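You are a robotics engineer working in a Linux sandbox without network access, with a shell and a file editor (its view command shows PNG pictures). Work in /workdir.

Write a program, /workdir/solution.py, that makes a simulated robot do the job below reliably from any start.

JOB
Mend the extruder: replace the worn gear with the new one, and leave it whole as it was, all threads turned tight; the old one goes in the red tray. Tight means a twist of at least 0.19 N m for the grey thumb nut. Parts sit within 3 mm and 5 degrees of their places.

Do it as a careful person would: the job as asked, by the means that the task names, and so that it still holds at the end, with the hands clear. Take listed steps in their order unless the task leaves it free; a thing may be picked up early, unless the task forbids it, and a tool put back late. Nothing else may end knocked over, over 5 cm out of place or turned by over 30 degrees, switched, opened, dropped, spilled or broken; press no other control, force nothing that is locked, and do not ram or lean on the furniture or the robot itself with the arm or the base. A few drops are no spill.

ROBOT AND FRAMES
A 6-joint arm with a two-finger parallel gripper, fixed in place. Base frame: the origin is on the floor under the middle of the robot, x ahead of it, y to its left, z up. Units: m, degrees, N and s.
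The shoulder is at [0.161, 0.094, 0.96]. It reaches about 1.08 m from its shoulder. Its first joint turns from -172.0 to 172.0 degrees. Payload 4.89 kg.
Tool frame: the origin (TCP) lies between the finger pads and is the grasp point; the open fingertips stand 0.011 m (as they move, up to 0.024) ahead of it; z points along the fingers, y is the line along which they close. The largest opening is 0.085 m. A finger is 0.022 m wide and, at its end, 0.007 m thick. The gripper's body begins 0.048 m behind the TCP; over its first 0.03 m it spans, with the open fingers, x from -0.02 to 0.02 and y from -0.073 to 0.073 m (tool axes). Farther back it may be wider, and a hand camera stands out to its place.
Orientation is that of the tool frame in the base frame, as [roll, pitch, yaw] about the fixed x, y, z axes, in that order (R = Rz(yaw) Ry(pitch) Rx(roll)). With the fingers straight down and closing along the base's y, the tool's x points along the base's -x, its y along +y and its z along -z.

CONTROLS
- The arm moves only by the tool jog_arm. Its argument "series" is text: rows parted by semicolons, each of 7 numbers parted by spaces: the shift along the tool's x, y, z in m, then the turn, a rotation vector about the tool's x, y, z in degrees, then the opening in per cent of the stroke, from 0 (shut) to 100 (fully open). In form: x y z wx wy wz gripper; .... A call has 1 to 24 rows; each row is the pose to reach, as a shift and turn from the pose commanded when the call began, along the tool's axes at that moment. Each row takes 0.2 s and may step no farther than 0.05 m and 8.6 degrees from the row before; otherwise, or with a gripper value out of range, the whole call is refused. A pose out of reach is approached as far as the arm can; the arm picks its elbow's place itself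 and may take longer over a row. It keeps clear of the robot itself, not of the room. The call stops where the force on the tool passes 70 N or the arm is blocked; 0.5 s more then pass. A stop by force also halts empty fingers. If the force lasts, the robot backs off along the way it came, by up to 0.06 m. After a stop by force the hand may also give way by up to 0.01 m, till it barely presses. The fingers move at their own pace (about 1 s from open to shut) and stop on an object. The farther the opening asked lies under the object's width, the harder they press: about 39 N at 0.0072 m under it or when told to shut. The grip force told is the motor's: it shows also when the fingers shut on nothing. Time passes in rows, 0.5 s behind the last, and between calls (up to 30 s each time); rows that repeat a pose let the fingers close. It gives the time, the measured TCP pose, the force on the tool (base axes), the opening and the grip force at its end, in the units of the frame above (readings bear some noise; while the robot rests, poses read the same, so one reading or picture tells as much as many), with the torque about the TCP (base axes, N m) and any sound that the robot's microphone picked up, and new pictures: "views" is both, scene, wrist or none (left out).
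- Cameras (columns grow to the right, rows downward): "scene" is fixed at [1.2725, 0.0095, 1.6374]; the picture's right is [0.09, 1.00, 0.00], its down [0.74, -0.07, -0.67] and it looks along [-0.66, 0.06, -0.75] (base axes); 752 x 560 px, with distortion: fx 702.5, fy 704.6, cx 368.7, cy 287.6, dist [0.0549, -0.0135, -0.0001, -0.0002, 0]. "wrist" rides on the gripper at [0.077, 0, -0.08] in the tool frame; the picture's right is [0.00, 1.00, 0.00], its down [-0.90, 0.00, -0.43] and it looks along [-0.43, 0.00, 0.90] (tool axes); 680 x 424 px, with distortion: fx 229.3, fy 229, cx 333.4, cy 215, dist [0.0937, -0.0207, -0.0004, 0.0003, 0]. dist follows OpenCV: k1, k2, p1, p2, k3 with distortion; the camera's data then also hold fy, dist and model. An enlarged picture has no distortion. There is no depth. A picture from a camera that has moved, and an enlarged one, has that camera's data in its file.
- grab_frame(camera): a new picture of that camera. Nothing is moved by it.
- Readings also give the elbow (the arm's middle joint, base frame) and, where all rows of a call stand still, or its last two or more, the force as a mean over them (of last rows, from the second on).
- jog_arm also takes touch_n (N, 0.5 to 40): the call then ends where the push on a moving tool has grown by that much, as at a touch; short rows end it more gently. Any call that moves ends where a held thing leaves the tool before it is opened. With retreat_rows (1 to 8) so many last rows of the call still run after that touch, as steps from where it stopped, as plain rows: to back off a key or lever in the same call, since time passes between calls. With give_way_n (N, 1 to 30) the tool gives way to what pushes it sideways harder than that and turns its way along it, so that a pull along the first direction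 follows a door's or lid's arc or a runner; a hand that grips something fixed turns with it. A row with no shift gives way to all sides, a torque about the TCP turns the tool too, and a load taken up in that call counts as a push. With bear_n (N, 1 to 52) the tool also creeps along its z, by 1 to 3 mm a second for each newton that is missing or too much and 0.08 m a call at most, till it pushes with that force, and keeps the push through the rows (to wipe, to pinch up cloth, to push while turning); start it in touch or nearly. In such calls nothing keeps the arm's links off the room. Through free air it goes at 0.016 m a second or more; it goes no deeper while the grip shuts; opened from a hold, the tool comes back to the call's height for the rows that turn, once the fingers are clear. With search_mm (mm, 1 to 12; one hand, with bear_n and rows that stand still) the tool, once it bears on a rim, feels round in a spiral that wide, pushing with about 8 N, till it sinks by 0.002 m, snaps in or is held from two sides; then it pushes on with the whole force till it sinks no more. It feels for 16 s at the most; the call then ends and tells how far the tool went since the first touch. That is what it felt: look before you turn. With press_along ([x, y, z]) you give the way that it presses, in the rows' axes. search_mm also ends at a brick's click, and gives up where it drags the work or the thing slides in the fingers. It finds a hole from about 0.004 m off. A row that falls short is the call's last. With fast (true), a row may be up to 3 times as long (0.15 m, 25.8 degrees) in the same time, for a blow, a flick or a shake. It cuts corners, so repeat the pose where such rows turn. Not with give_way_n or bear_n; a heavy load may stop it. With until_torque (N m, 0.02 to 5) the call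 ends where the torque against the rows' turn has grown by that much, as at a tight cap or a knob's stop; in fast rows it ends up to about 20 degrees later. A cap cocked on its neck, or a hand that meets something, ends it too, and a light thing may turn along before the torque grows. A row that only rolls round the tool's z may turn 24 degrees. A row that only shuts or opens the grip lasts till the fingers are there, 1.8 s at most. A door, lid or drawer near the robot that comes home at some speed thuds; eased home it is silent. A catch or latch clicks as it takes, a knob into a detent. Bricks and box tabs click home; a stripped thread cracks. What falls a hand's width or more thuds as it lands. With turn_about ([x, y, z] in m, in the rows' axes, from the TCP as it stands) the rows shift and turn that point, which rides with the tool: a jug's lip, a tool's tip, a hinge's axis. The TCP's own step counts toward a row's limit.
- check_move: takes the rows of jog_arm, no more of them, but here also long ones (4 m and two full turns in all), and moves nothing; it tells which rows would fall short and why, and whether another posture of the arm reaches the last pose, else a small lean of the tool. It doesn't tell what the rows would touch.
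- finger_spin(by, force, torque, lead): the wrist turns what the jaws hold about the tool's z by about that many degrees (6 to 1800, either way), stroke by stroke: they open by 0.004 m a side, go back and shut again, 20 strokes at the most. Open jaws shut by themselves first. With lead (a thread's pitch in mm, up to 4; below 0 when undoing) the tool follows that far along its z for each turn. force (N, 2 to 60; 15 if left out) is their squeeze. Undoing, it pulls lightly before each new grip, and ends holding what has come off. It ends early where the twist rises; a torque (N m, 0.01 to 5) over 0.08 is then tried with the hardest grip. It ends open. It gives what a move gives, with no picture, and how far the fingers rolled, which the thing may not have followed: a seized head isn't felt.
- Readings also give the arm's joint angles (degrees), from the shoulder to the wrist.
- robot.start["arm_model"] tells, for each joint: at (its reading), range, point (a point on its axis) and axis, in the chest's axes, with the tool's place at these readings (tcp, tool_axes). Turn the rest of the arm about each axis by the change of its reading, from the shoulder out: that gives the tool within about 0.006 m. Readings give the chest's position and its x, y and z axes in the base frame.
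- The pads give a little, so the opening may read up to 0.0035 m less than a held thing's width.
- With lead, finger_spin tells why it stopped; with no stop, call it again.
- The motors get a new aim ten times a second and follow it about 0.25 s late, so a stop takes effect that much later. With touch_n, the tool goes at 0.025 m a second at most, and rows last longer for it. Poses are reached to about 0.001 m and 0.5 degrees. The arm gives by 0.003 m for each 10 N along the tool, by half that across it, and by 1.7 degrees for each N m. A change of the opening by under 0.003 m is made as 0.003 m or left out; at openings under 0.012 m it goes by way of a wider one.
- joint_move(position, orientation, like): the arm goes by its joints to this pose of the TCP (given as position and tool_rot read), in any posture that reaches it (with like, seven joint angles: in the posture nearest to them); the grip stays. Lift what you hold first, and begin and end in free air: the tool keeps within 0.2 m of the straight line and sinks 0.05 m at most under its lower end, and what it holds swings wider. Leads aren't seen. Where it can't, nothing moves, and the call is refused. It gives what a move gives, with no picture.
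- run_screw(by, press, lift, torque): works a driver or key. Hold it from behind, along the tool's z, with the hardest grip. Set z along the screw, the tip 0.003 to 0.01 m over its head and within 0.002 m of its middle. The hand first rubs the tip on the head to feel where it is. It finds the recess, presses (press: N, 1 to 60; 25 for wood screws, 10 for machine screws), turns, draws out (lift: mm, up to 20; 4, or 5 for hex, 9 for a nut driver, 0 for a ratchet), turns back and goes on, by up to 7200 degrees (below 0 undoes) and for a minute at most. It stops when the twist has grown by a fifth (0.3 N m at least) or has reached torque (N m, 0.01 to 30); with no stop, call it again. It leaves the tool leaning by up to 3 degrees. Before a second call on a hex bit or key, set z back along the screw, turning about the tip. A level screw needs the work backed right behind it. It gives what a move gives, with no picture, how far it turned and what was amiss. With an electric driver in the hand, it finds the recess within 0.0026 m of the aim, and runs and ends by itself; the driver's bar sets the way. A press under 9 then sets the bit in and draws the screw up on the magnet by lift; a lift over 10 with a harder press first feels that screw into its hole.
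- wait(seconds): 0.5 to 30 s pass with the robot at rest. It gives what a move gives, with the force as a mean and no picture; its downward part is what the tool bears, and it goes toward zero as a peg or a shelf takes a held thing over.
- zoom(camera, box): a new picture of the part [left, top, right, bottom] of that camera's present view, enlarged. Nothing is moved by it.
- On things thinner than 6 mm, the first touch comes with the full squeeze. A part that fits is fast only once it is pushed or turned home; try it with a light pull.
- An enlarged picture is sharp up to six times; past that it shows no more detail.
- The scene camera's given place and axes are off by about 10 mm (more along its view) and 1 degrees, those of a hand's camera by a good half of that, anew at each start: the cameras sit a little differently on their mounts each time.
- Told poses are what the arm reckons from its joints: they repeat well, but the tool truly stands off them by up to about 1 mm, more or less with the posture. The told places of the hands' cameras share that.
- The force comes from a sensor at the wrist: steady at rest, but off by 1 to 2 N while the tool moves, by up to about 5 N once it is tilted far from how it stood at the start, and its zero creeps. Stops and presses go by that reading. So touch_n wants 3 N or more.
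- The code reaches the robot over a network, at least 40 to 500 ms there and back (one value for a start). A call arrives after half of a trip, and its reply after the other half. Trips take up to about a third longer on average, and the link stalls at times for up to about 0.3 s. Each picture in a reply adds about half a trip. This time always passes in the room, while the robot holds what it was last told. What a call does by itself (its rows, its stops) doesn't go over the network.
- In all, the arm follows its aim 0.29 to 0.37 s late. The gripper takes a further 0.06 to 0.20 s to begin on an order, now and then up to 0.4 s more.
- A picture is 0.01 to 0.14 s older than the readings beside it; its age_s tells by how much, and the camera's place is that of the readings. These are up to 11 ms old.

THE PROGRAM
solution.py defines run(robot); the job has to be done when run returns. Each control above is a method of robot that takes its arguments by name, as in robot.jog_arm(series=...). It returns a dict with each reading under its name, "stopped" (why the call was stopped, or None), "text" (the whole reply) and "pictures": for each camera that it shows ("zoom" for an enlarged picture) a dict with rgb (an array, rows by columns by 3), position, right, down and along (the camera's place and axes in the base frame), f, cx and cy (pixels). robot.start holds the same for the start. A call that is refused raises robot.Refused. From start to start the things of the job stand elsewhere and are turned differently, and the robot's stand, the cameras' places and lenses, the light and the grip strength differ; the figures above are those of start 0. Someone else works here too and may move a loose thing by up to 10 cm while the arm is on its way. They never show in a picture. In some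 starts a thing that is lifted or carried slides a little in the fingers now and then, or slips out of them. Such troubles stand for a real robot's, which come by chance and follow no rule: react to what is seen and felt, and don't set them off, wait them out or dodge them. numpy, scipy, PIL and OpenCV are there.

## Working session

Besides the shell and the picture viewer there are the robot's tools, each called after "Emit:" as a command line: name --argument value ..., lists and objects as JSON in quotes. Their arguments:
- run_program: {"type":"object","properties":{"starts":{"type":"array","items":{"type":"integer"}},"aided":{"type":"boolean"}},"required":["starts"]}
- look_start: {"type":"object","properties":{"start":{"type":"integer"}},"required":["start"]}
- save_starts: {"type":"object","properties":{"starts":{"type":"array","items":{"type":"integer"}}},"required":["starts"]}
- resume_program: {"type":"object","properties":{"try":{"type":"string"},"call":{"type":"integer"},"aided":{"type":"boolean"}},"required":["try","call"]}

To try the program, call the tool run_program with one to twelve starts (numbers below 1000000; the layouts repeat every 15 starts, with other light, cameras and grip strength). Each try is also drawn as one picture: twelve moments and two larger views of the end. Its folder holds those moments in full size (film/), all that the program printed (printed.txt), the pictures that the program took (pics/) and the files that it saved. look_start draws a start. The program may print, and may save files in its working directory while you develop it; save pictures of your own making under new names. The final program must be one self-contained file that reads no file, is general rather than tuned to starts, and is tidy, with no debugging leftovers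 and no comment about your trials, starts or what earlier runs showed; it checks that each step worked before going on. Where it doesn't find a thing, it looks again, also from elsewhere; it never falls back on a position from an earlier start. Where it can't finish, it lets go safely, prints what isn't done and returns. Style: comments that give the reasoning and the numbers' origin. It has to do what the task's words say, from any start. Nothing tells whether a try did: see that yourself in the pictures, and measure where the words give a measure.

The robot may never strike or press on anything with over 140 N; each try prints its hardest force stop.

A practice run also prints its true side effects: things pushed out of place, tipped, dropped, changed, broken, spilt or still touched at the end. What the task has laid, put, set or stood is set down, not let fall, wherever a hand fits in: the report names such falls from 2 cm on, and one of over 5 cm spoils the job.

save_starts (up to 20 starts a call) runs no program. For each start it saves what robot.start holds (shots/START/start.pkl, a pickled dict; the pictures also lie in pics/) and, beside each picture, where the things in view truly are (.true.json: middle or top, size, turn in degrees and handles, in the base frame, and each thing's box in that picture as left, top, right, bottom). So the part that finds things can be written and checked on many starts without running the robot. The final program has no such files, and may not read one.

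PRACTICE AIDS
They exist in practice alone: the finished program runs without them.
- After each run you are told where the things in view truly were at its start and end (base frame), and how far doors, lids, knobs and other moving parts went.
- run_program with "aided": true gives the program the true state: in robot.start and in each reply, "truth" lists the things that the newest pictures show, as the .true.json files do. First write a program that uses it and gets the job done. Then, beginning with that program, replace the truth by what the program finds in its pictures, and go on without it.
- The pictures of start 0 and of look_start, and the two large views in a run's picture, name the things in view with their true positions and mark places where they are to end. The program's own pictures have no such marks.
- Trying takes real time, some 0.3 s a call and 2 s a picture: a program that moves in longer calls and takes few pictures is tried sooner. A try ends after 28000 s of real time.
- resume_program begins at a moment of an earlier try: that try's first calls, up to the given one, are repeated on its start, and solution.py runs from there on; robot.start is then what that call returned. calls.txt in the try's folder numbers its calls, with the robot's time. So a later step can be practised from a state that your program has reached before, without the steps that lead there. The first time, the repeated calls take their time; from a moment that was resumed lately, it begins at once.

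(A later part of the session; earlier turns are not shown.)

```bash
cd /workdir; wc -l dev/main.py; sed -n 1,420p dev/main.py
```

```text
1175 dev/main.py
"""Mend the extruder: swap its worn gear for the new one.

The thumb nuts, the bridge and the ball bearing come off and wait on the bench,
the worn gear goes into the red tray, and the stack is built up again round the
new gear. Every part is found with the wrist camera just before it is needed.

Lengths are in m and angles in degrees. A pose is [x, y, z, yaw] in the base
frame, with z at the underside of the thing. Sizes and colours of the parts are
measured ones; no place on the bench is taken for granted.
"""
import itertools
from dataclasses import dataclass
from typing import Callable

import cv2
import numpy as np
from scipy.ndimage import gaussian_filter1d
from scipy.optimize import least_squares
from scipy.spatial.transform import Rotation

UP = np.array([0.0, 0.0, 1.0])

BENCH_GUESS = 0.80   # usual bench height; it only aims the first looks, then the height is felt
TRAVEL = 0.16        # TCP over the bench: a held gear hangs 0.037 lower and clears the studs by 0.02
STUD = 0.054         # each stud from the extruder's middle
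SHAFT = 0.008        # the gear's shaft from that middle
PITCH = 0.001        # of the studs' thread, which holds a nut by six turns
TIGHT = 0.28         # N m: well over the 0.19 asked, well under the 0.5 that turns the loose extruder


class Mishap(Exception):
    """A step went wrong, but it can be tried again."""


class GiveUp(Exception):
    """The job cannot be finished."""


def spin(yaw):
    return Rotation.from_euler('z', yaw, degrees=True).as_matrix()


def wrap(angle, period=360.0):
    return (angle + period / 2) % period - period / 2


def world(pose, points):
    """Base-frame places of points given in the frame of a pose."""
    return pose[:3] + np.asarray(points, float) @ spin(pose[3]).T


def local(pose, points):
    """Places in the frame of a pose of points given in the base frame."""
    return (np.asarray(points, float) - pose[:3]) @ spin(pose[3])


def apart(a, b):
    """Level distance between two points or poses."""
    return np.hypot(a[0] - b[0], a[1] - b[1])


# --------------------------------------------------------------------- colours

class Tones:
    """Logarithmic colour, in which shade and exposure leave the two hue axes alone."""

    def __init__(self, rgb):
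        r, g, b = np.moveaxis(np.log(rgb + 8.0), -1, 0)   # the 8 keeps grain out of the dark tones
        self.light = (r + g + b) / 3
        self.warm = r - b              # bridge -0.8, grey 0, wood 0.5, deck 1.6; a cast adds 0.1
        self.lime = g - (r + b) / 2    # seal and tray -0.7, wood 0, new gear 0.5


def blue(t):
    return (t.warm < -0.3) & (t.lime < 0.15)


def green(t):
    return (t.lime > 0.2) & (t.warm < 0.3)


def red(t):
    return (t.lime < -0.22) & (t.warm > 0.4)


def orange(t):
    return (t.warm > 0.55) & (t.lime > 0.09)


def brass(t):
    return (t.warm > 0.4) & (t.lime > 0.03)


def grey(t):
    return (abs(t.warm) < 0.3) & (abs(t.lime) < 0.14)


def pale(t):
    """Grey like the worn gear (light 4.8 and more), not like the extruder's base plate (4.3 to 4.6)."""
    return grey(t) & (t.light > 4.55)


def other_than(colour):
    return lambda t: ~colour(t)


# ---------------------------------------------------------------------- shapes

def ring(inner, outer):
    return lambda u, v: (np.hypot(u, v) >= inner) & (np.hypot(u, v) < outer)


def quarters(inner, outer):
    """A ring in four patches: each has to fit, which the corner of some larger thing won't."""
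    return [lambda u, v, a=a, b=b: ring(inner, outer)(u, v) & (a * u > 0) & (b * v > 0)
            for a in (-1, 1) for b in (-1, 1)]


def bars(u0, u1, v0, v1):
    """A rectangle together with its mirror images in both axes."""
    return lambda u, v: (abs(u) >= u0) & (abs(u) < u1) & (abs(v) >= v0) & (abs(v) < v1)


def circle(radius, height):
    """Outline (points and outward normals) of a circle on a top face."""
    angles = np.linspace(0, 2 * np.pi, 48, endpoint=False)
    normals = np.column_stack([np.cos(angles), np.sin(angles), 0 * angles])
    return lambda eye: (radius * normals + height * UP, normals)


def slab(half, low, high, corner=0.003):
    """Outline of a block; a side that faces the eye ends at its lower edge, the others at the top."""
    def outline(eye):
        points, normals = [], []
        for axis, sign in itertools.product((0, 1), (1, -1)):
            normal, along = sign * np.eye(3)[axis], np.eye(3)[1 - axis]
            middle = half[axis] * normal + (low if eye @ normal > half[axis] else high) * UP
            for s in np.linspace(-1, 1, 24) * (half[1 - axis] - corner):
                points.append(middle + s * along)
                normals.append(normal)
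        return np.array(points), np.array(normals)
    return outline


def bridge_outline(eye):
    """The long sides, and that half of the nearer stud hole's rim which hides the hole's wall."""
    points, normals = slab((0.068, 0.014), 0.008, 0.008)(eye)
    sides = normals[:, 1] != 0
    hole = np.array([np.copysign(STUD, eye[0]), 0, 0])
    rim, outwards = circle(0.0037, 0.008)(eye)
    near = outwards @ (eye - hole) > 0
    return np.r_[points[sides], hole + rim[near]], np.r_[normals[sides], -outwards[near]]


@dataclass
class Shape:
    """How a thing looks from above."""
    face: float         # height of the face that is looked at
    span: float         # radius that holds all the patches
    patches: list       # (region, colour) pairs for the coarse search
    outline: Callable   # edges for the fine fit,
    edge: Callable      # told by the tones just inside and just outside
    oblong: bool = False


# The fine fits use the nut's brass insert, the bearing's red seal and the gears' bore.
NUT = Shape(0.014, 0.013, [(ring(0.0033, 0.0045), brass)] + [(patch, grey) for patch in quarters(0.0055, 0.011)],
            circle(0.00475, 0.014), lambda i, o: (i.warm > o.warm + 0.25) & (o.warm < 0.4))
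BEARING = Shape(0.007, 0.012, [(ring(0.0066, 0.0085), red), (ring(0, 0.0055), other_than(red)),
                               (ring(0.0097, 0.011), other_than(red))],
                circle(0.009, 0.007), lambda i, o: i.lime < o.lime - 0.2)
NEW_GEAR, WORN_GEAR = (
    Shape(0.011, 0.04, [(ring(0.008, 0.024), colour), (ring(0.033, 0.04), other_than(colour))],
          circle(0.0042, 0.022), lambda i, o: i.light < o.light - 0.12) for colour in (green, pale))
# Glare can turn the bridge's ends grey, and the nuts cover them.
BRIDGE = Shape(0.008, 0.085, [(bars(0, 0.038, 0.005, 0.012), blue),
                              (bars(0.04, 0.066, 0.005, 0.011), lambda t: blue(t) | grey(t)),
                              (bars(0, 0.066, 0.02, 0.026), other_than(blue)),
                              (bars(0.073, 0.08, 0, 0.014), other_than(blue))],
               bridge_outline, lambda i, o: blue(i) & (~blue(o) | (o.light < i.light - 0.4)), oblong=True)
# The extruder is measured by its orange deck, whose edges show at every stage of the job.
DECK = Shape(0.055, 0.085, [(bars(0.035, 0.063, 0.022, 0.032), orange),
                            (bars(0, 0.063, 0.038, 0.046), other_than(orange)),
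                            (bars(0.07, 0.078, 0.018, 0.032), other_than(orange))],
             slab((0.0658, 0.0338), 0.049, 0.0543),
             lambda i, o: orange(i) & (o.lime < 0.6 * i.lime) & ~blue(o), oblong=True)
TRAY = Shape(0.02, 0.082, [(bars(0, 0.048, 0.036, 0.046), red), (bars(0.041, 0.051, 0, 0.043), red),
                           (bars(0, 0.05, 0.055, 0.063), other_than(red)),
                           (bars(0.06, 0.068, 0, 0.045), other_than(red))],
             slab((0.055, 0.05), 0.02, 0.02, corner=0.012), lambda i, o: red(i) & ~red(o), oblong=True)


# ---------------------------------------------------------------------- seeing

def camera_axes(picture):
    return np.column_stack([picture['right'], picture['down'], picture['along']])


def project(lens, eye, axes, points):
    """Pixels of base-frame points, by OpenCV's lens model."""
    ray = (np.asarray(points, float) - eye) @ axes
    depth = np.maximum(ray[..., 2], 1e-3)
    x, y = ray[..., 0] / depth, ray[..., 1] / depth
    k1, k2, p1, p2, _ = lens.get('dist', (0, 0, 0, 0, 0))
    r2 = np.minimum(x * x + y * y, 4.0)   # beyond the picture's corners the polynomial would fold back
    gain = 1 + k1 * r2 + k2 * r2 * r2
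    x, y = (x * gain + 2 * p1 * x * y + p2 * (r2 + 2 * x * x),
            y * gain + 2 * p2 * x * y + p1 * (r2 + 2 * y * y))
    return np.stack([lens['f'] * x + lens['cx'], lens.get('fy', lens['f']) * y + lens['cy']], -1)


class View:
    """A picture, and the place and axes of the camera that took it."""

    def __init__(self, picture, eye=None, axes=None):
        self.picture = picture
        self.rgb = cv2.GaussianBlur(picture['rgb'].astype(np.float32), (0, 0), 0.6)
        self.eye = np.array(picture['position'], float) if eye is None else eye
        self.axes = camera_axes(picture) if axes is None else axes

    def sample(self, points):
        """Colours at a 2-D array of points; NaN outside the picture."""
        pixels = project(self.picture, self.eye, self.axes, points).astype(np.float32)
        return cv2.remap(self.rgb, pixels[..., 0], pixels[..., 1], cv2.INTER_LINEAR,
                         borderValue=(np.nan,) * 3)

    def plan(self, centre, half, cell):
        """The level square round centre as a grid of points and their colours."""
        steps = np.arange(-half, half, cell)
        u, v = np.meshgrid(steps, steps, indexing='ij')
        points = centre + np.stack([u, v, 0 * u], -1)
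        return points, self.sample(points)

    def slide(self, point, height):
        """The place at another height that shows in the same pixel as the point."""
        return self.eye + (point - self.eye) * (height - self.eye[2]) / (point[2] - self.eye[2])

    def search(self, shape, near, radius, avoid=()):
        """Best match of the shape within radius of near, but not at the poses to avoid.

        Gives its pose and a score: about 1 in full view, under 0.25 where nothing is like it.
        """
        cell = shape.span / 32
        centre = near[:3] + shape.face * UP
        points, rgb = self.plan(centre, radius + shape.span, cell)
        tones = Tones(rgb)
        masks = [colour(tones).astype(np.float32) for _, colour in shape.patches]
        allowed = np.linalg.norm(points - centre, axis=-1) <= radius
        for pose in avoid:
            allowed &= np.linalg.norm(points - self.slide(pose[:3] + shape.face * UP, centre[2]), axis=-1) > 0.015
        x, y = np.meshgrid(*[np.arange(-32, 33) * cell] * 2, indexing='ij')
        best, best_score = None, -1.0
        for yaw in np.arange(-90, 90, 5) if shape.oblong else [0]:
            u, v, _ = np.moveaxis(np.stack([x, y, 0 * x], -1) @ spin(yaw), -1, 0)
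            kernels = [region(u, v).astype(np.float32) for region, _ in shape.patches]
            shares = [cv2.filter2D(m, -1, k / k.sum()) for m, k in zip(masks, kernels)]
            # Every patch has to fit; the blur picks the middle of a flat top.
            score = np.prod(shares, axis=0) * allowed
            peak = np.unravel_index(cv2.GaussianBlur(score, (0, 0), 1.5).argmax(), score.shape)
            if score[peak] > best_score:
                best, best_score = np.r_[points[peak][:2], near[2], yaw], float(score[peak])
        return best, best_score

    def edges(self, shape, points, normals, reach, pixel):
        """How far along each normal the shape's edge lies; NaN where it doesn't show."""
        steps = np.arange(-reach - 3 * pixel, reach + 3 * pixel, pixel / 2)
        rgb = self.sample(points[:, None] + steps[:, None] * normals[:, None])
        slope = np.linalg.norm(gaussian_filter1d(rgb, 2.0, axis=1, order=1), axis=2)
        # The steepest place that has the right tones 2.5 pixels to either side, refined by a parabola.
        before, here, after = slope[:, 4:-6], slope[:, 5:-5], slope[:, 6:-4]
        fits = shape.edge(Tones(rgb[:, :-10]), Tones(rgb[:, 10:])) & (here >= before) & (here > after)
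        pick = np.arange(len(points)), np.where(fits, here, 0).argmax(axis=1)
        before, here, after = before[pick], here[pick], after[pick]
        vertex = (before - after) / (2 * (before + after - 2 * here) - 1e-9)
        return np.where(fits[pick], steps[pick[1] + 5] + vertex * pixel / 2, np.nan)

    def trace(self, shape, pose, reach):
        """Fit the shape's outline to the edges within reach of a pose. None if too little of it shows."""
        pose = np.array(pose, float)
        pixel = np.linalg.norm(self.eye - pose[:3] - shape.face * UP) / self.picture['f']
        for reach in (reach, reach / 2, 0.001):
            points, normals = shape.outline(local(pose, self.eye))
            lever = np.cross(points, normals)[:, 2] / 0.05
            normals = normals @ spin(pose[3]).T
            gaps = self.edges(shape, world(pose, points), normals, reach, pixel)
            seen = np.isfinite(gaps)
            # Unknowns: shift, turn (as an arc at 0.05 m) and the swelling that blur gives to all edges.
            model, gaps = np.column_stack([normals[:, :2], lever, np.ones(len(lever))])[seen], gaps[seen]
            damping = np.diag([0.01, 0.01, 0.01, 4.0])
            weights = np.ones(len(gaps))
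            for scale in np.geomspace(reach, max(0.6 * pixel, 0.0003), 12):   # stray edges fade out
                step = np.linalg.solve(model.T * weights @ model + damping, model.T * weights @ gaps)
                weights = 1 / (1 + ((gaps - model @ step) / scale) ** 2) ** 2
            pose += [step[0], step[1], 0, np.degrees(step[2] / 0.05)]
        # Each unknown of the pose has to rest on several well-fitting edge points.
        good = model[weights > 0.2, :3 if shape.oblong else 2]
        self.quality = (len(good), round(float(np.linalg.eigvalsh(good.T @ good)[0]), 1), round(float(step[3]) * 1000, 2))
        return pose if len(good) >= 24 and np.linalg.eigvalsh(good.T @ good)[0] > 3 else None

    def find(self, shape, near, radius, avoid=()):
        """Search, then fit. None if the thing isn't there."""
        pose, score = self.search(shape, near, radius, avoid)
        return self.trace(shape, pose, shape.span / 10 + 0.001) if score > 0.4 else None

    def facing(self, bridge):
        """The bridge's pose with its yaw pointing to the side of the off-centre shaft hole."""
        spots = [[u, v, BRIDGE.face] for u in (-0.002, 0, 0.002) for v in (-0.002, 0, 0.002)]
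        rgb = self.sample(np.array([world(bridge, np.add(spots, [u, 0, 0])) for u in (SHAFT, -SHAFT, 0)]))
        ahead, behind = np.linalg.norm(rgb[:2] - rgb[2].mean(axis=0), axis=2).mean(axis=1)
        return np.r_[bridge[:3], wrap(bridge[3] + (180 if behind > ahead else 0))]


class Clutter:
    """A map of how far each point of the bench lies from anything that is not bare wood."""
    CELL = 0.002

    def __init__(self, view, centre, half, spared=None):
        """spared tells the points that belong to the part about to be taken."""
        self.points, rgb = view.plan(centre, half, self.CELL)
        tones = Tones(cv2.GaussianBlur(rgb, (0, 0), 0.7))
        near = np.linalg.norm(self.points - centre, axis=-1) < 0.2
        woody = near & (abs(tones.warm - 0.55) < 0.3) & (abs(tones.lime) < 0.1)
        bare = np.zeros_like(woody) if spared is None else spared(self.points)
        if woody.any():
            # The grain stays within these limits; the floor is as brown, but 0.7 darker.
            light, warm, lime = (abs(t - np.median(t[woody])) for t in (tones.light, tones.warm, tones.lime))
            bare |= (light < 0.42) & (warm < 0.22) & (lime < 0.08)
        self.gaps = cv2.distanceTransform(bare.astype(np.uint8), cv2.DIST_L2, 5) * self.CELL

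    def gap(self, points):
        """The least distance of these points from clutter."""
        index = np.round((points - self.points[0, 0])[:, :2] / self.CELL).astype(int)
        return self.gaps[tuple(index.clip(0, len(self.gaps) - 1).T)].min()


class WristCamera:
    """Takes the pictures, and knows how the camera really sits on the hand."""

    def __init__(self, robot, arm):
        self.robot, self.arm = robot, arm
        self.lens = robot.start['pictures']['wrist']
        axes = camera_axes(self.lens)
        self.mount_axes = arm.rotation.T @ axes
        self.mount = (np.array(self.lens['position']) - arm.point) @ axes
        self.error = np.zeros(6)   # shift and turn (rad) of the true mount, in the camera's axes

    def placed(self, tcp, axes, error):
        """True place and axes of the camera, from the told TCP and camera axes."""
        return tcp + axes @ (self.mount + error[:3]), axes @ Rotation.from_rotvec(error[3:]).as_matrix()

    def view(self, picture):
        return View(picture, *self.placed(self.arm.point, camera_axes(picture), self.error))

    def whole(self):
        return self.view(self.robot.grab_frame(camera='wrist')['pictures']['wrist'])

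    def zoom(self, pose, rise, half_u, half_v=None):
        """An enlarged picture of a level rectangle that lies by rise over a pose."""
        corners = [[u * half_u, v * (half_v or half_u), rise] for u in (-1, 1) for v in (-1, 1)]
        eye, axes = self.placed(self.arm.point, self.arm.rotation @ self.mount_axes, self.error)
        pixels = project(self.lens, eye, axes, world(pose, corners))
        size = np.array(self.lens['rgb'].shape[1::-1])
        low, high = np.clip(pixels.min(axis=0), 0, size), np.clip(pixels.max(axis=0), 0, size)
        half = size / 2 * np.clip(((high - low) / size).max(), 1 / 6, 1)   # sharp up to six times
        middle = np.clip((low + high) / 2, half, size - half)
        box = [int(v) for v in np.r_[middle - half, middle + half]]
        return self.view(self.robot.zoom(camera='wrist', box=box)['pictures']['zoom'])


# ---------------------------------------------------------------------- moving

def tool_axes(yaw, lean):
    """Fingers down; at yaw 0 they close along y, and lean tips them towards +x."""
    return Rotation.from_euler('yz', [180 - lean, yaw], degrees=True).as_matrix()


def fingertip(width):
    """How far the tips stand ahead of the TCP: they swing on 57.5 mm links, from 11 to 24 mm."""
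    return np.sqrt(0.0575 ** 2 - (width / 2 - 0.0055) ** 2) - 0.033


class Arm:
    """Moves in the base frame. Rows count from the commanded pose, so that is kept track of."""

    def __init__(self, robot):
        self.robot = robot
        self.foot = np.add(robot.start['chest position'], robot.start['arm_model']['point'][0])
        self.opening = 0.085   # asked for with the next move
        self.read(robot.start)
        self.anchor()

    def read(self, reply):
        self.point = np.array(reply['position'], float)
        self.rotation = Rotation.from_euler('xyz', reply['tool_rot'], degrees=True).as_matrix()
        self.width = reply['gripper_width']
        self.twist = reply['torque'][2]
        self.joints = reply['joint angles']
        self.stopped = reply['stopped']

    def anchor(self):
        """Take the measured pose for the commanded one."""
        self.aim, self.aim_axes, self.yaw = self.point.copy(), self.rotation.copy(), self.measured_yaw()
        self.lean = np.degrees(np.arcsin(self.rotation[:, 2] @ spin(self.yaw)[:, 0]))

    def measured_yaw(self):
        """Yaw counted through the wrist's whole range: about first joint minus last joint."""
        rough = self.joints[0] - self.joints[6]
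        return rough + wrap(np.degrees(np.arctan2(-self.rotation[0, 1], self.rotation[1, 1])) - rough)

    def heading(self, point):
        """The yaw that points from the arm's foot to a point; the wrist is then in mid range."""
        return np.degrees(np.arctan2(point[1] - self.foot[1], point[0] - self.foot[0]))

    def overreach(self, point):
        """How far a point lies beyond the reach of the upright tool.

        From arm_model: upper arm and forearm span 0.817 (0.805 is used), the wrist adds 0.1
        outwards and 0.134 sideways, and its axis lies 0.242 over the TCP.
        """
        outwards = 0.1 + np.sqrt(0.805 ** 2 - (point[2] + 0.242 - self.foot[2]) ** 2)
```

```bash
cd /workdir; sed -n 420,820p dev/main.py
```

```text
        outwards = 0.1 + np.sqrt(0.805 ** 2 - (point[2] + 0.242 - self.foot[2]) ** 2)
        return apart(point, self.foot) - np.hypot(outwards, 0.134)

    def lean_for(self, point, yaw):
        """The lean that brings a far point into reach, by drawing the wrist back."""
        share = max(np.cos(np.radians(yaw - self.heading(point))), 0.5)
        return np.degrees(np.arcsin(np.clip(self.overreach(point) / (0.242 * share), 0, 0.6)))

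    def jog(self, rows, **until):
        percent = np.clip(self.opening / 0.085 * 100, 0, 100)
        series = '; '.join(' '.join(f'{v:.6f}' for v in (*row, percent)) for row in rows)
        self.read(self.robot.jog_arm(series=series, **until))
        if self.stopped and 'left the tool' in self.stopped:
            self.anchor()
            raise Mishap('it slipped out of the fingers')

    def grip(self, opening):
        self.opening = opening
        self.jog([np.zeros(6)] * 2)

    def line(self, point, yaw, lean, step, **until):
        """Go straight to a pose. Tells whether the arm got there without a stop."""
        goal = np.r_[point, yaw, lean]
        while True:
            start = np.r_[self.aim, self.yaw, self.lean]
            way = goal - start
            count = int(np.ceil(max(np.linalg.norm(way[:3]) / step, np.hypot(*way[3:]) / 7, 1)))
            poses = [start + way * (i + 1) / count for i in range(min(count, 24))]
            self.jog([np.r_[(p[:3] - self.aim) @ self.aim_axes,
                            Rotation.from_matrix(self.aim_axes.T @ tool_axes(*p[3:])).as_rotvec(degrees=True)]
                      for p in poses], **until)
            reached = poses[-1]
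            if self.stopped:   # the commanded pose then lies on the line, as far as the tool got
                share = (self.point - start[:3]) @ way[:3] / max(way[:3] @ way[:3], 1e-12)
                reached = start + way * np.clip(share, 0, 1)
            self.aim, self.yaw, self.lean = reached[:3], reached[3], reached[4]
            self.aim_axes = tool_axes(self.yaw, self.lean)
            if self.stopped and not self.on_aim():
                self.anchor()
            if self.stopped or count <= 24:
                return not self.stopped

    def on_aim(self):
        """Poses are reached to about 1 mm and 0.5 degrees; twice that means that the count is off."""
        turn = Rotation.from_matrix(self.aim_axes.T @ self.rotation).magnitude()
        return np.linalg.norm(self.point - self.aim) < 0.002 and np.degrees(turn) < 1.0

    def move(self, point, yaw, lean):
        """Move through free air."""
        for _ in range(3):
            if not self.line(point, yaw, lean, 0.04):
                raise Mishap(f'the arm met something ({self.stopped})')
            if self.on_aim():
                return
            self.anchor()
        raise Mishap('the place is out of reach')

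    def settle(self, point, yaw, lean):
        """Come to rest at a point. A move lands some 0.3 mm off at random, so a bad one is made again."""
        self.move(point, yaw, lean)
        for _ in range(2):
            if apart(self.point, point) < 0.00055:
                return
            self.move(point + 0.004 * UP, yaw, lean)
            self.move(point, yaw, lean)

    def feel(self, height, force, step=0.002):
        """Go straight up or down to a height. Tells whether something was met on the way."""
        return not self.line(np.r_[self.aim[:2], height], self.yaw, self.lean, step, touch_n=force)

    def roll_room(self, sense):
        """The turn left to the wrist, anticlockwise (sense 1) or clockwise (-1), to 10 short of its stop."""
        return self.joints[6] + 165 * sense

    def roll(self, angle, lead=0.0, step=23.5, **until):
        """Turn the upright tool anticlockwise, rising by lead each turn. Gives the angle made."""
        count = int(np.clip(np.ceil(abs(angle) / step), 1, 24))
        angle = np.clip(angle, -count * step, count * step)
        self.jog([np.array([0, 0, -lead / 360, 0, 0, -1]) * angle * (i + 1) / count for i in range(count)],
                 **until)
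        if self.stopped:   # the commanded pose is then the measured one
            before = self.yaw
            self.anchor()
            return self.yaw - before
        self.yaw += angle
        self.aim = self.aim + lead * angle / 360 * UP
        self.aim_axes = self.aim_axes @ spin(-angle)
        if 'bear_n' in until:   # the tool has found its own height
            self.aim[2] = self.point[2]
        return angle


# --------------------------------------------------------------------- the job

@dataclass(eq=False)
class Part:
    name: str
    shape: Shape
    radius: float    # half of its breadth
    width: float     # where the jaws take it; a gear is taken by its hub
    tips: float      # height of the fingertips over its underside while it is held
    top: float       # its own height
    along: float     # its seat: place along the extruder,
    seat: float      # height over the bench,
    pin: float       # and height of the tip of the pin that it goes over
    seated: bool = True       # whether it is on that pin
    pose: np.ndarray = None   # where it was last seen

    @property
    def opening(self):
        return self.width + 0.012

    @property
    def hold(self):
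        """Height of the TCP over its underside while it is held."""
        return self.tips + fingertip(self.width)

    @property
    def spine(self):
        """Points along its middle line."""
        return [[u, 0, 0] for u in (np.linspace(-0.055, 0.055, 9) if self.shape.oblong else [0])]

    def covers(self, points):
        """Which of these points the part hides from above, with 6 mm for shadow and a slanting view."""
        offsets = local(self.pose, points)[..., None, :2] - np.array(self.spine)[:, :2]
        return np.linalg.norm(offsets, axis=-1).min(axis=-1) < self.radius + 0.006


# Corners of the fingers, their links, the gripper's body and the camera, in the tool frame.
HAND = np.array([[x, side * y, z] for side in (-1, 1) for x, y, z in [
    (-0.011, 0.03, 0.022), (0.011, 0.03, 0.022), (-0.02, 0.05, -0.015), (0.02, 0.05, -0.015),
    (-0.02, 0.073, -0.048), (0.02, 0.073, -0.048), (-0.04, 0.03, -0.07), (0.06, 0.03, -0.06),
    (0.06, 0, -0.06), (0.1, 0.03, -0.06), (0.1, 0, -0.06)]])


class Job:
    def __init__(self, robot):
        self.robot = robot
        self.arm = Arm(robot)
        self.camera = WristCamera(robot, self.arm)
        self.bench = BENCH_GUESS
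        self.extruder = None   # its pose; the yaw points from its middle to the shaft
        self.tray = None
        self.held = None       # the part in the hand,
        self.grasp = None      # its place in the tool frame and its yaw from the tool's,
        self.level = 0.0       # and the tool's lean at which it hangs level
        self.blocked = []      # grips on the part in work that have met something
        self.nuts = [Part(f'{name} thumb nut', NUT, 0.013, 0.026, 0.002, 0.014, along, 0.095, 0.103)
                     for name, along in (('first', STUD), ('second', -STUD))]
        self.bridge = Part('bridge', BRIDGE, 0.014, 0.028, 0.001, 0.008, 0, 0.087, 0.103)
        self.bearing = Part('ball bearing', BEARING, 0.011, 0.022, 0.001, 0.007, SHAFT, 0.080, 0.093)
        self.worn = Part('worn gear', WORN_GEAR, 0.0285, 0.022, 0.013, 0.022, SHAFT, 0.058, 0.093)
        self.new = Part('new gear', NEW_GEAR, 0.0285, 0.022, 0.013, 0.022, SHAFT, 0.058, 0.093, seated=False)
        self.steps = ([(self.park, part) for part in (*self.nuts, self.bridge, self.bearing)]
                      + [(self.discard, self.worn)]
                      + [(self.fit, part) for part in (self.new, self.bearing, self.bridge, *self.nuts[::-1])])

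    # ---- getting about

    def rise(self):
        arm = self.arm
        point = np.r_[arm.aim[:2], self.bench + TRAVEL]
        if arm.aim[2] < point[2] - 0.003:
            arm.move(point, arm.yaw, max(arm.lean, arm.lean_for(point, arm.yaw)))

    def hover(self, place, yaw=None, height=TRAVEL, lean=0.0):
        """Go over a place at a height that clears the extruder, leaning more if the reach needs it."""
        self.rise()
        point = np.r_[place[:2], self.bench + height]
        yaw = self.arm.heading(point) if yaw is None else yaw
        self.arm.move(point, yaw, max(lean, self.arm.lean_for(point, yaw)))

    def look_at(self, place, turn=0, height=0.19):
        """Stand upright over a place, or as near as the arm reaches, turned away from its heading."""
        outwards = place[:2] - self.arm.foot[:2]
        beyond = max(self.arm.overreach(np.r_[place[:2], self.bench + height]), 0)
        self.hover(place[:2] - beyond * outwards / np.linalg.norm(outwards), self.arm.heading(place) + turn, height)

    def work_yaw(self):
        """Jaws closing along the extruder, camera on the robot's side of it."""
        return wrap(self.extruder[3] + 90, 180)

    def seat_of(self, part):
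        return np.r_[world(self.extruder, [part.along, 0, part.seat]), self.extruder[3]]

    def room(self, point, yaw, lean=0.0):
        """Gap between the hand in this pose and the box that holds the extruder's deck and stack."""
        corners = local(self.extruder, point + HAND @ tool_axes(yaw, max(lean, self.arm.lean_for(point, yaw))).T)
        return (abs(corners) - [0.068, 0.034, 0.11]).max(axis=1).min()

    def best_grip(self, part, pose, clutter=None):
        """The tool's yaw, and the place along the part, that leave most room round the hand."""
        heading = self.arm.heading(pose)
        if part.shape.oblong:
            turns = [wrap(pose[3] + flip - heading) for flip in (0, 180)]
            grips = [(heading + turn, along) for turn in turns if abs(turn) < 150 for along in (0, 0.024, -0.024)]
        else:   # a leaning tool only gains reach if it points outwards
            span = 30 if self.arm.overreach(pose[:3] + TRAVEL * UP) > 0 else 105
            grips = [(heading + turn, 0) for turn in range(-span, span + 1, 15)]
        fingers = [[u, side * (part.opening / 2 + v), 0]
                   for u in (-0.009, 0, 0.009) for v in (0.002, 0.009) for side in (-1, 1)]

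        def merit(grip):
            """Room counts up to about 0.01; of equal grips, the central one with least turning wins."""
            yaw, along = grip
            place = world(pose, [along, 0, part.hold])
            gap = clutter.gap(world(np.r_[place, yaw], fingers)) if clutter else 0
            tried = sum(apart(place, other) < 0.005 and abs(wrap(yaw - other[3], 180)) < 25 for other in self.blocked)
            return (3 * min(self.room(place, yaw), 0.012) + min(gap, 0.01) - 0.05 * tried
                    - 1e-5 * abs(yaw - self.arm.yaw) - 0.1 * abs(along))
        return max(grips, key=merit)

    # ---- finding things

    def sightings(self, shape, near, avoid=()):
        """Rough poses of a thing, likeliest first, from looks farther and farther afield."""
        yield near
        avoid = list(avoid)
        small = shape.span < 0.02   # then it shows well only in an enlarged picture
        level = np.r_[near[:2], near[2] if self.extruder is None else self.bench, 0]
        tiles = sorted(itertools.product((0, -0.16, 0.16), repeat=2), key=np.linalg.norm)
        for shift in (tiles[0], None, *tiles[1:]):
            if shift is None:
                centre, radius = level, 0.25 if small else 0.5
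                view = View(self.robot.grab_frame(camera='scene')['pictures']['scene'])
            else:
                centre, radius = level + [*shift, 0, 0], 0.12 if small else 0.4
                self.look_at(centre, height=0.24)
                view = self.camera.zoom(centre, shape.face, radius) if small else self.camera.whole()
            for _ in range(2):
                pose, score = view.search(shape, centre, radius, avoid)
                if score < 0.25:
                    break
                yield pose
                avoid.append(pose)

    def locate(self, name, shape, near, avoid=()):
        """Find a loose thing and measure it from above. Gives its pose and the view."""
        for guess in self.sightings(shape, near, avoid):
            for turn in (0, 60):   # what hides or dazzles from one side need not from another
                self.look_at(guess, turn)
                view = self.camera.zoom(guess, shape.face, 0.07 + shape.span / 2)
                pose = view.find(shape, guess, 0.05, avoid)
                if pose is not None:
                    return (view.facing(pose) if shape is BRIDGE else pose), view
        raise GiveUp(f'the {name} is nowhere to be seen')

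    def twins(self, part):
        """Where the other nut is, so that it isn't taken for this one."""
        return [self.seat_of(nut) if nut.seated else nut.pose
                for nut in self.nuts if part in self.nuts and nut is not part]

    def triangulate(self, part, near):
        """The pose of a part within 0.08 of a place, at whatever height it lies. None if it isn't there."""
        shape, near = part.shape, np.r_[near[:2], self.bench, 0]
        views, best, found = [], 0.2, None
        for turn in (-50, 50):
            self.look_at(near, turn)
            views.append(self.camera.zoom(near, 0.05, 0.07 + shape.span))
        for level in np.arange(0, 0.11, 0.012):   # the two views agree only near the right height
            one, score = views[0].search(shape, near + [0, 0, level, 0], 0.08, self.twins(part))
            other, second = views[1].search(shape, one, 0.007)
            if score * second > best:
                faces = [pose[:3] + shape.face * UP for pose in (one, other)]
                heights = faces[0][2] + np.arange(-0.02, 0.02, 0.0005)
                height = min(heights, key=lambda z: apart(*(v.slide(f, z) for v, f in zip(views, faces))))
                best, found = score * second, np.r_[views[0].slide(faces[0], height) - shape.face * UP, one[3]]
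        return found

    def hunt(self, part):
        """Find out where a part has got to: onto its pin, onto something else, or onto the bench.

        It is sought under the hand, where it last stood, and on the extruder. Anywhere else it
        would lie on the bench, where locate finds it.
        """
        places = [self.arm.aim, part.pose, self.extruder]
        fresh = [place for i, place in enumerate(places) if all(apart(place, other) > 0.03 for other in places[:i])]
        poses = (self.triangulate(part, place) for place in fresh)
        part.pose = next((pose for pose in poses if pose is not None), np.r_[part.pose[:2], self.bench, 0])
        if part.pose[2] < self.bench + 0.003:
            part.pose[2] = self.bench
        seat = self.seat_of(part)
        part.seated = apart(part.pose, seat) < 0.005 and part.pose[2] > seat[2] - 0.01

    def close_look(self, part, pose, radius):
        """Measure a part that should be within radius of a pose. None if it isn't."""
        if part.shape.oblong:
            view = self.camera.zoom(pose, part.top, 0.072 + radius, 0.018 + radius)
            return view.trace(part.shape, pose, radius)
        view = self.camera.zoom(pose, part.top, 0.012 + radius)
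        if part.shape in (NUT, BEARING):
            return view.find(part.shape, pose, radius)
        return view.trace(part.shape, pose, 0.004)   # a gear overfills this view, but its bore shows

    def sight_extruder(self):
        """Measure the extruder anew from where the hand is: it stands loose and shifts under work."""
        pose = self.camera.zoom(self.extruder, DECK.face, 0.078, 0.046).trace(DECK, self.extruder, 0.004)
        if pose is None:
            pose, _ = self.locate('extruder', DECK, self.extruder)
        self.extruder = np.r_[pose[:3], self.extruder[3] + wrap(pose[3] - self.extruder[3], 180)]

    def free_spot(self, part):
        """A pose on bare bench near the extruder, with room for part and fingers; its yaw is the tool's."""
        front = np.r_[self.extruder[:3], self.work_yaw()]
        wish = np.array([-0.1, 0.08 if part.shape.oblong else -0.06, 0])
        for side in (0, -0.15, 0.15):
            self.look_at(world(front, [-0.04, side, 0]), height=0.22)
            clutter = Clutter(self.camera.whole(), front[:3], 0.4)
            spots = [np.r_[point, front[3] - 90] for point in clutter.points[::3, ::3][clutter.gaps[::3, ::3] > 0.03]]
            gaps = [clutter.gap(world(spot, part.spine)) for spot in spots]
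            # Open fingers reach 0.03 from the middle. Up to 0.046, more room is worth ten times the way.
            # A row along the extruder keeps the parts back from the bench's edge.
            costs = [np.linalg.norm((local(front, spot[:3]) - wish) * [4, 1, 0]) - 10 * min(gap, 0.046)
                     for spot, gap in zip(spots, gaps)]
            for i in np.argsort(costs):
                spot = spots[i]
                if gaps[i] > 0.03 and self.arm.overreach(spot[:3] + TRAVEL * UP) < -0.01:
                    spot[3] = self.best_grip(part, spot, clutter)[0]
                    if self.room(spot[:3] + part.hold * UP, spot[3]) > 0.008:
                        return spot
        raise GiveUp('there is no free room on the bench')

    # ---- the first look

    def survey(self):
        """Find the extruder by its blue bridge, calibrate on it, and note where gear and tray seem to be."""
        scene = View(self.robot.start['pictures']['scene'])
        ahead = np.r_[self.arm.foot[:2] + [0.75, 0], self.bench + self.bridge.seat, 0]   # within easy reach
        near, score = scene.search(BRIDGE, ahead, 0.5)
        for guess in self.sightings(BRIDGE, near if score > 0.25 else ahead):
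            self.look_at(guess, height=0.22)
            pose, score = self.camera.zoom(guess, 0, 0.11).search(BRIDGE, guess, 0.08)
            if score > 0.4 and self.calibrate(np.r_[pose[:2], self.bench, pose[3]]):
                break
            self.extruder, self.bench, self.camera.error = None, BENCH_GUESS, np.zeros(6)
        else:
            raise GiveUp('the extruder is nowhere to be seen')
        self.hover(self.extruder, self.work_yaw())
        bridge = self.seat_of(self.bridge)
        self.extruder[3] = self.camera.zoom(bridge, 0, 0.03).facing(bridge)[3]
        views = scene, self.camera.whole()
        self.new.pose, self.tray = (max((view.search(shape, self.extruder, 0.5) for view in views),
                                        key=lambda match: match[1])[0] for shape in (NEW_GEAR, TRAY))

    def calibrate(self, extruder):
        """Solve for the camera's mount and the extruder's pose from looks at both nuts.

        The told mount is some 6 mm off, and a bore finds its pin only from about 0.7 mm. Turning
        the hand parts the mount's shift from the nuts' place; rising parts it from the mount's tilt.
        """
        self.extruder, rays, arm = extruder, [], self.arm
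        for turn, out, side, height in ((0, 0.02, 0, 0.21), (0, 0.03, 0.05, 0.15), (0, 0, -0.054, 0.135),
                                        (75, 0.02, 0.02, 0.16), (145, 0, 0.03, 0.21), (145, 0.03, -0.04, 0.14),
                                        (-80, 0.03, 0, 0.17), (-150, 0.02, 0, 0.15), (-150, 0.03, 0, 0.28)):
            place = world(np.r_[self.extruder[:3], arm.heading(self.extruder) + turn], [out, side, 0])
            self.look_at(place, turn, max(height, TRAVEL))
            if height < TRAVEL:
                arm.move(np.r_[arm.aim[:2], self.bench + height], arm.yaw, 0)
            view = self.camera.zoom(self.extruder, self.nuts[0].seat + NUT.face, 0.082, 0.028)
            for nut in self.nuts:
                pose = view.find(NUT, self.seat_of(nut), 0.02)
                if pose is not None:
                    ray = (pose[:3] + NUT.face * UP - view.eye) @ view.axes
                    rays.append((arm.point, camera_axes(view.picture), nut, ray))
            if not rays:
                return False
            scatter = self.adjust(rays)
        if len(rays) < 10 or scatter > 0.0006:
            return False
        # No picture tells the camera's height over the fingertips: feel the bridge's top with them.
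        arm.opening = 0
        spot = world(self.extruder, [0.025, 0, self.nuts[0].seat + fingertip(0)])
        self.hover(spot, self.work_yaw() + 90)
        arm.move(spot + 0.02 * UP, arm.yaw, 0)
        if not arm.feel(spot[2] - 0.02, 3, step=0.0015):
            return False
        self.adjust(rays, felt=arm.point[2] - fingertip(0) - self.nuts[0].seat)
        return True

    def adjust(self, rays, felt=None):
        """Least squares over all rays, in units of their 0.25 mm scatter. Gives the rms miss."""
        def misses(x):
            result = []
            for tcp, told_axes, nut, ray in rays:
                eye, axes = self.camera.placed(tcp, told_axes, x[:6])
                top, ray = world(x[6:], [nut.along, 0, nut.seat + NUT.face]), axes @ ray
                result += list((eye + ray * (top[2] - eye[2]) / ray[2] - top)[:2] / 0.00025)
            return result

        def residuals(x):   # the mount's priors are its stated errors
            priors = np.r_[x[:3] / 0.006, x[3:6] / np.radians(0.7), (x[9] - self.extruder[3]) / 10]
            height = (x[8] - BENCH_GUESS) / 0.02 if felt is None else (x[8] - felt) / 0.0001
            return np.r_[misses(x), priors, height]

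        x = least_squares(residuals, np.r_[self.camera.error, self.extruder], x_scale='jac').x
        self.camera.error, self.extruder, self.bench = x[:6], x[6:], x[8]
        return 0.00025 * np.sqrt(np.mean(np.square(misses(x))))

    # ---- taking hold

    def note_grasp(self, pose):
```

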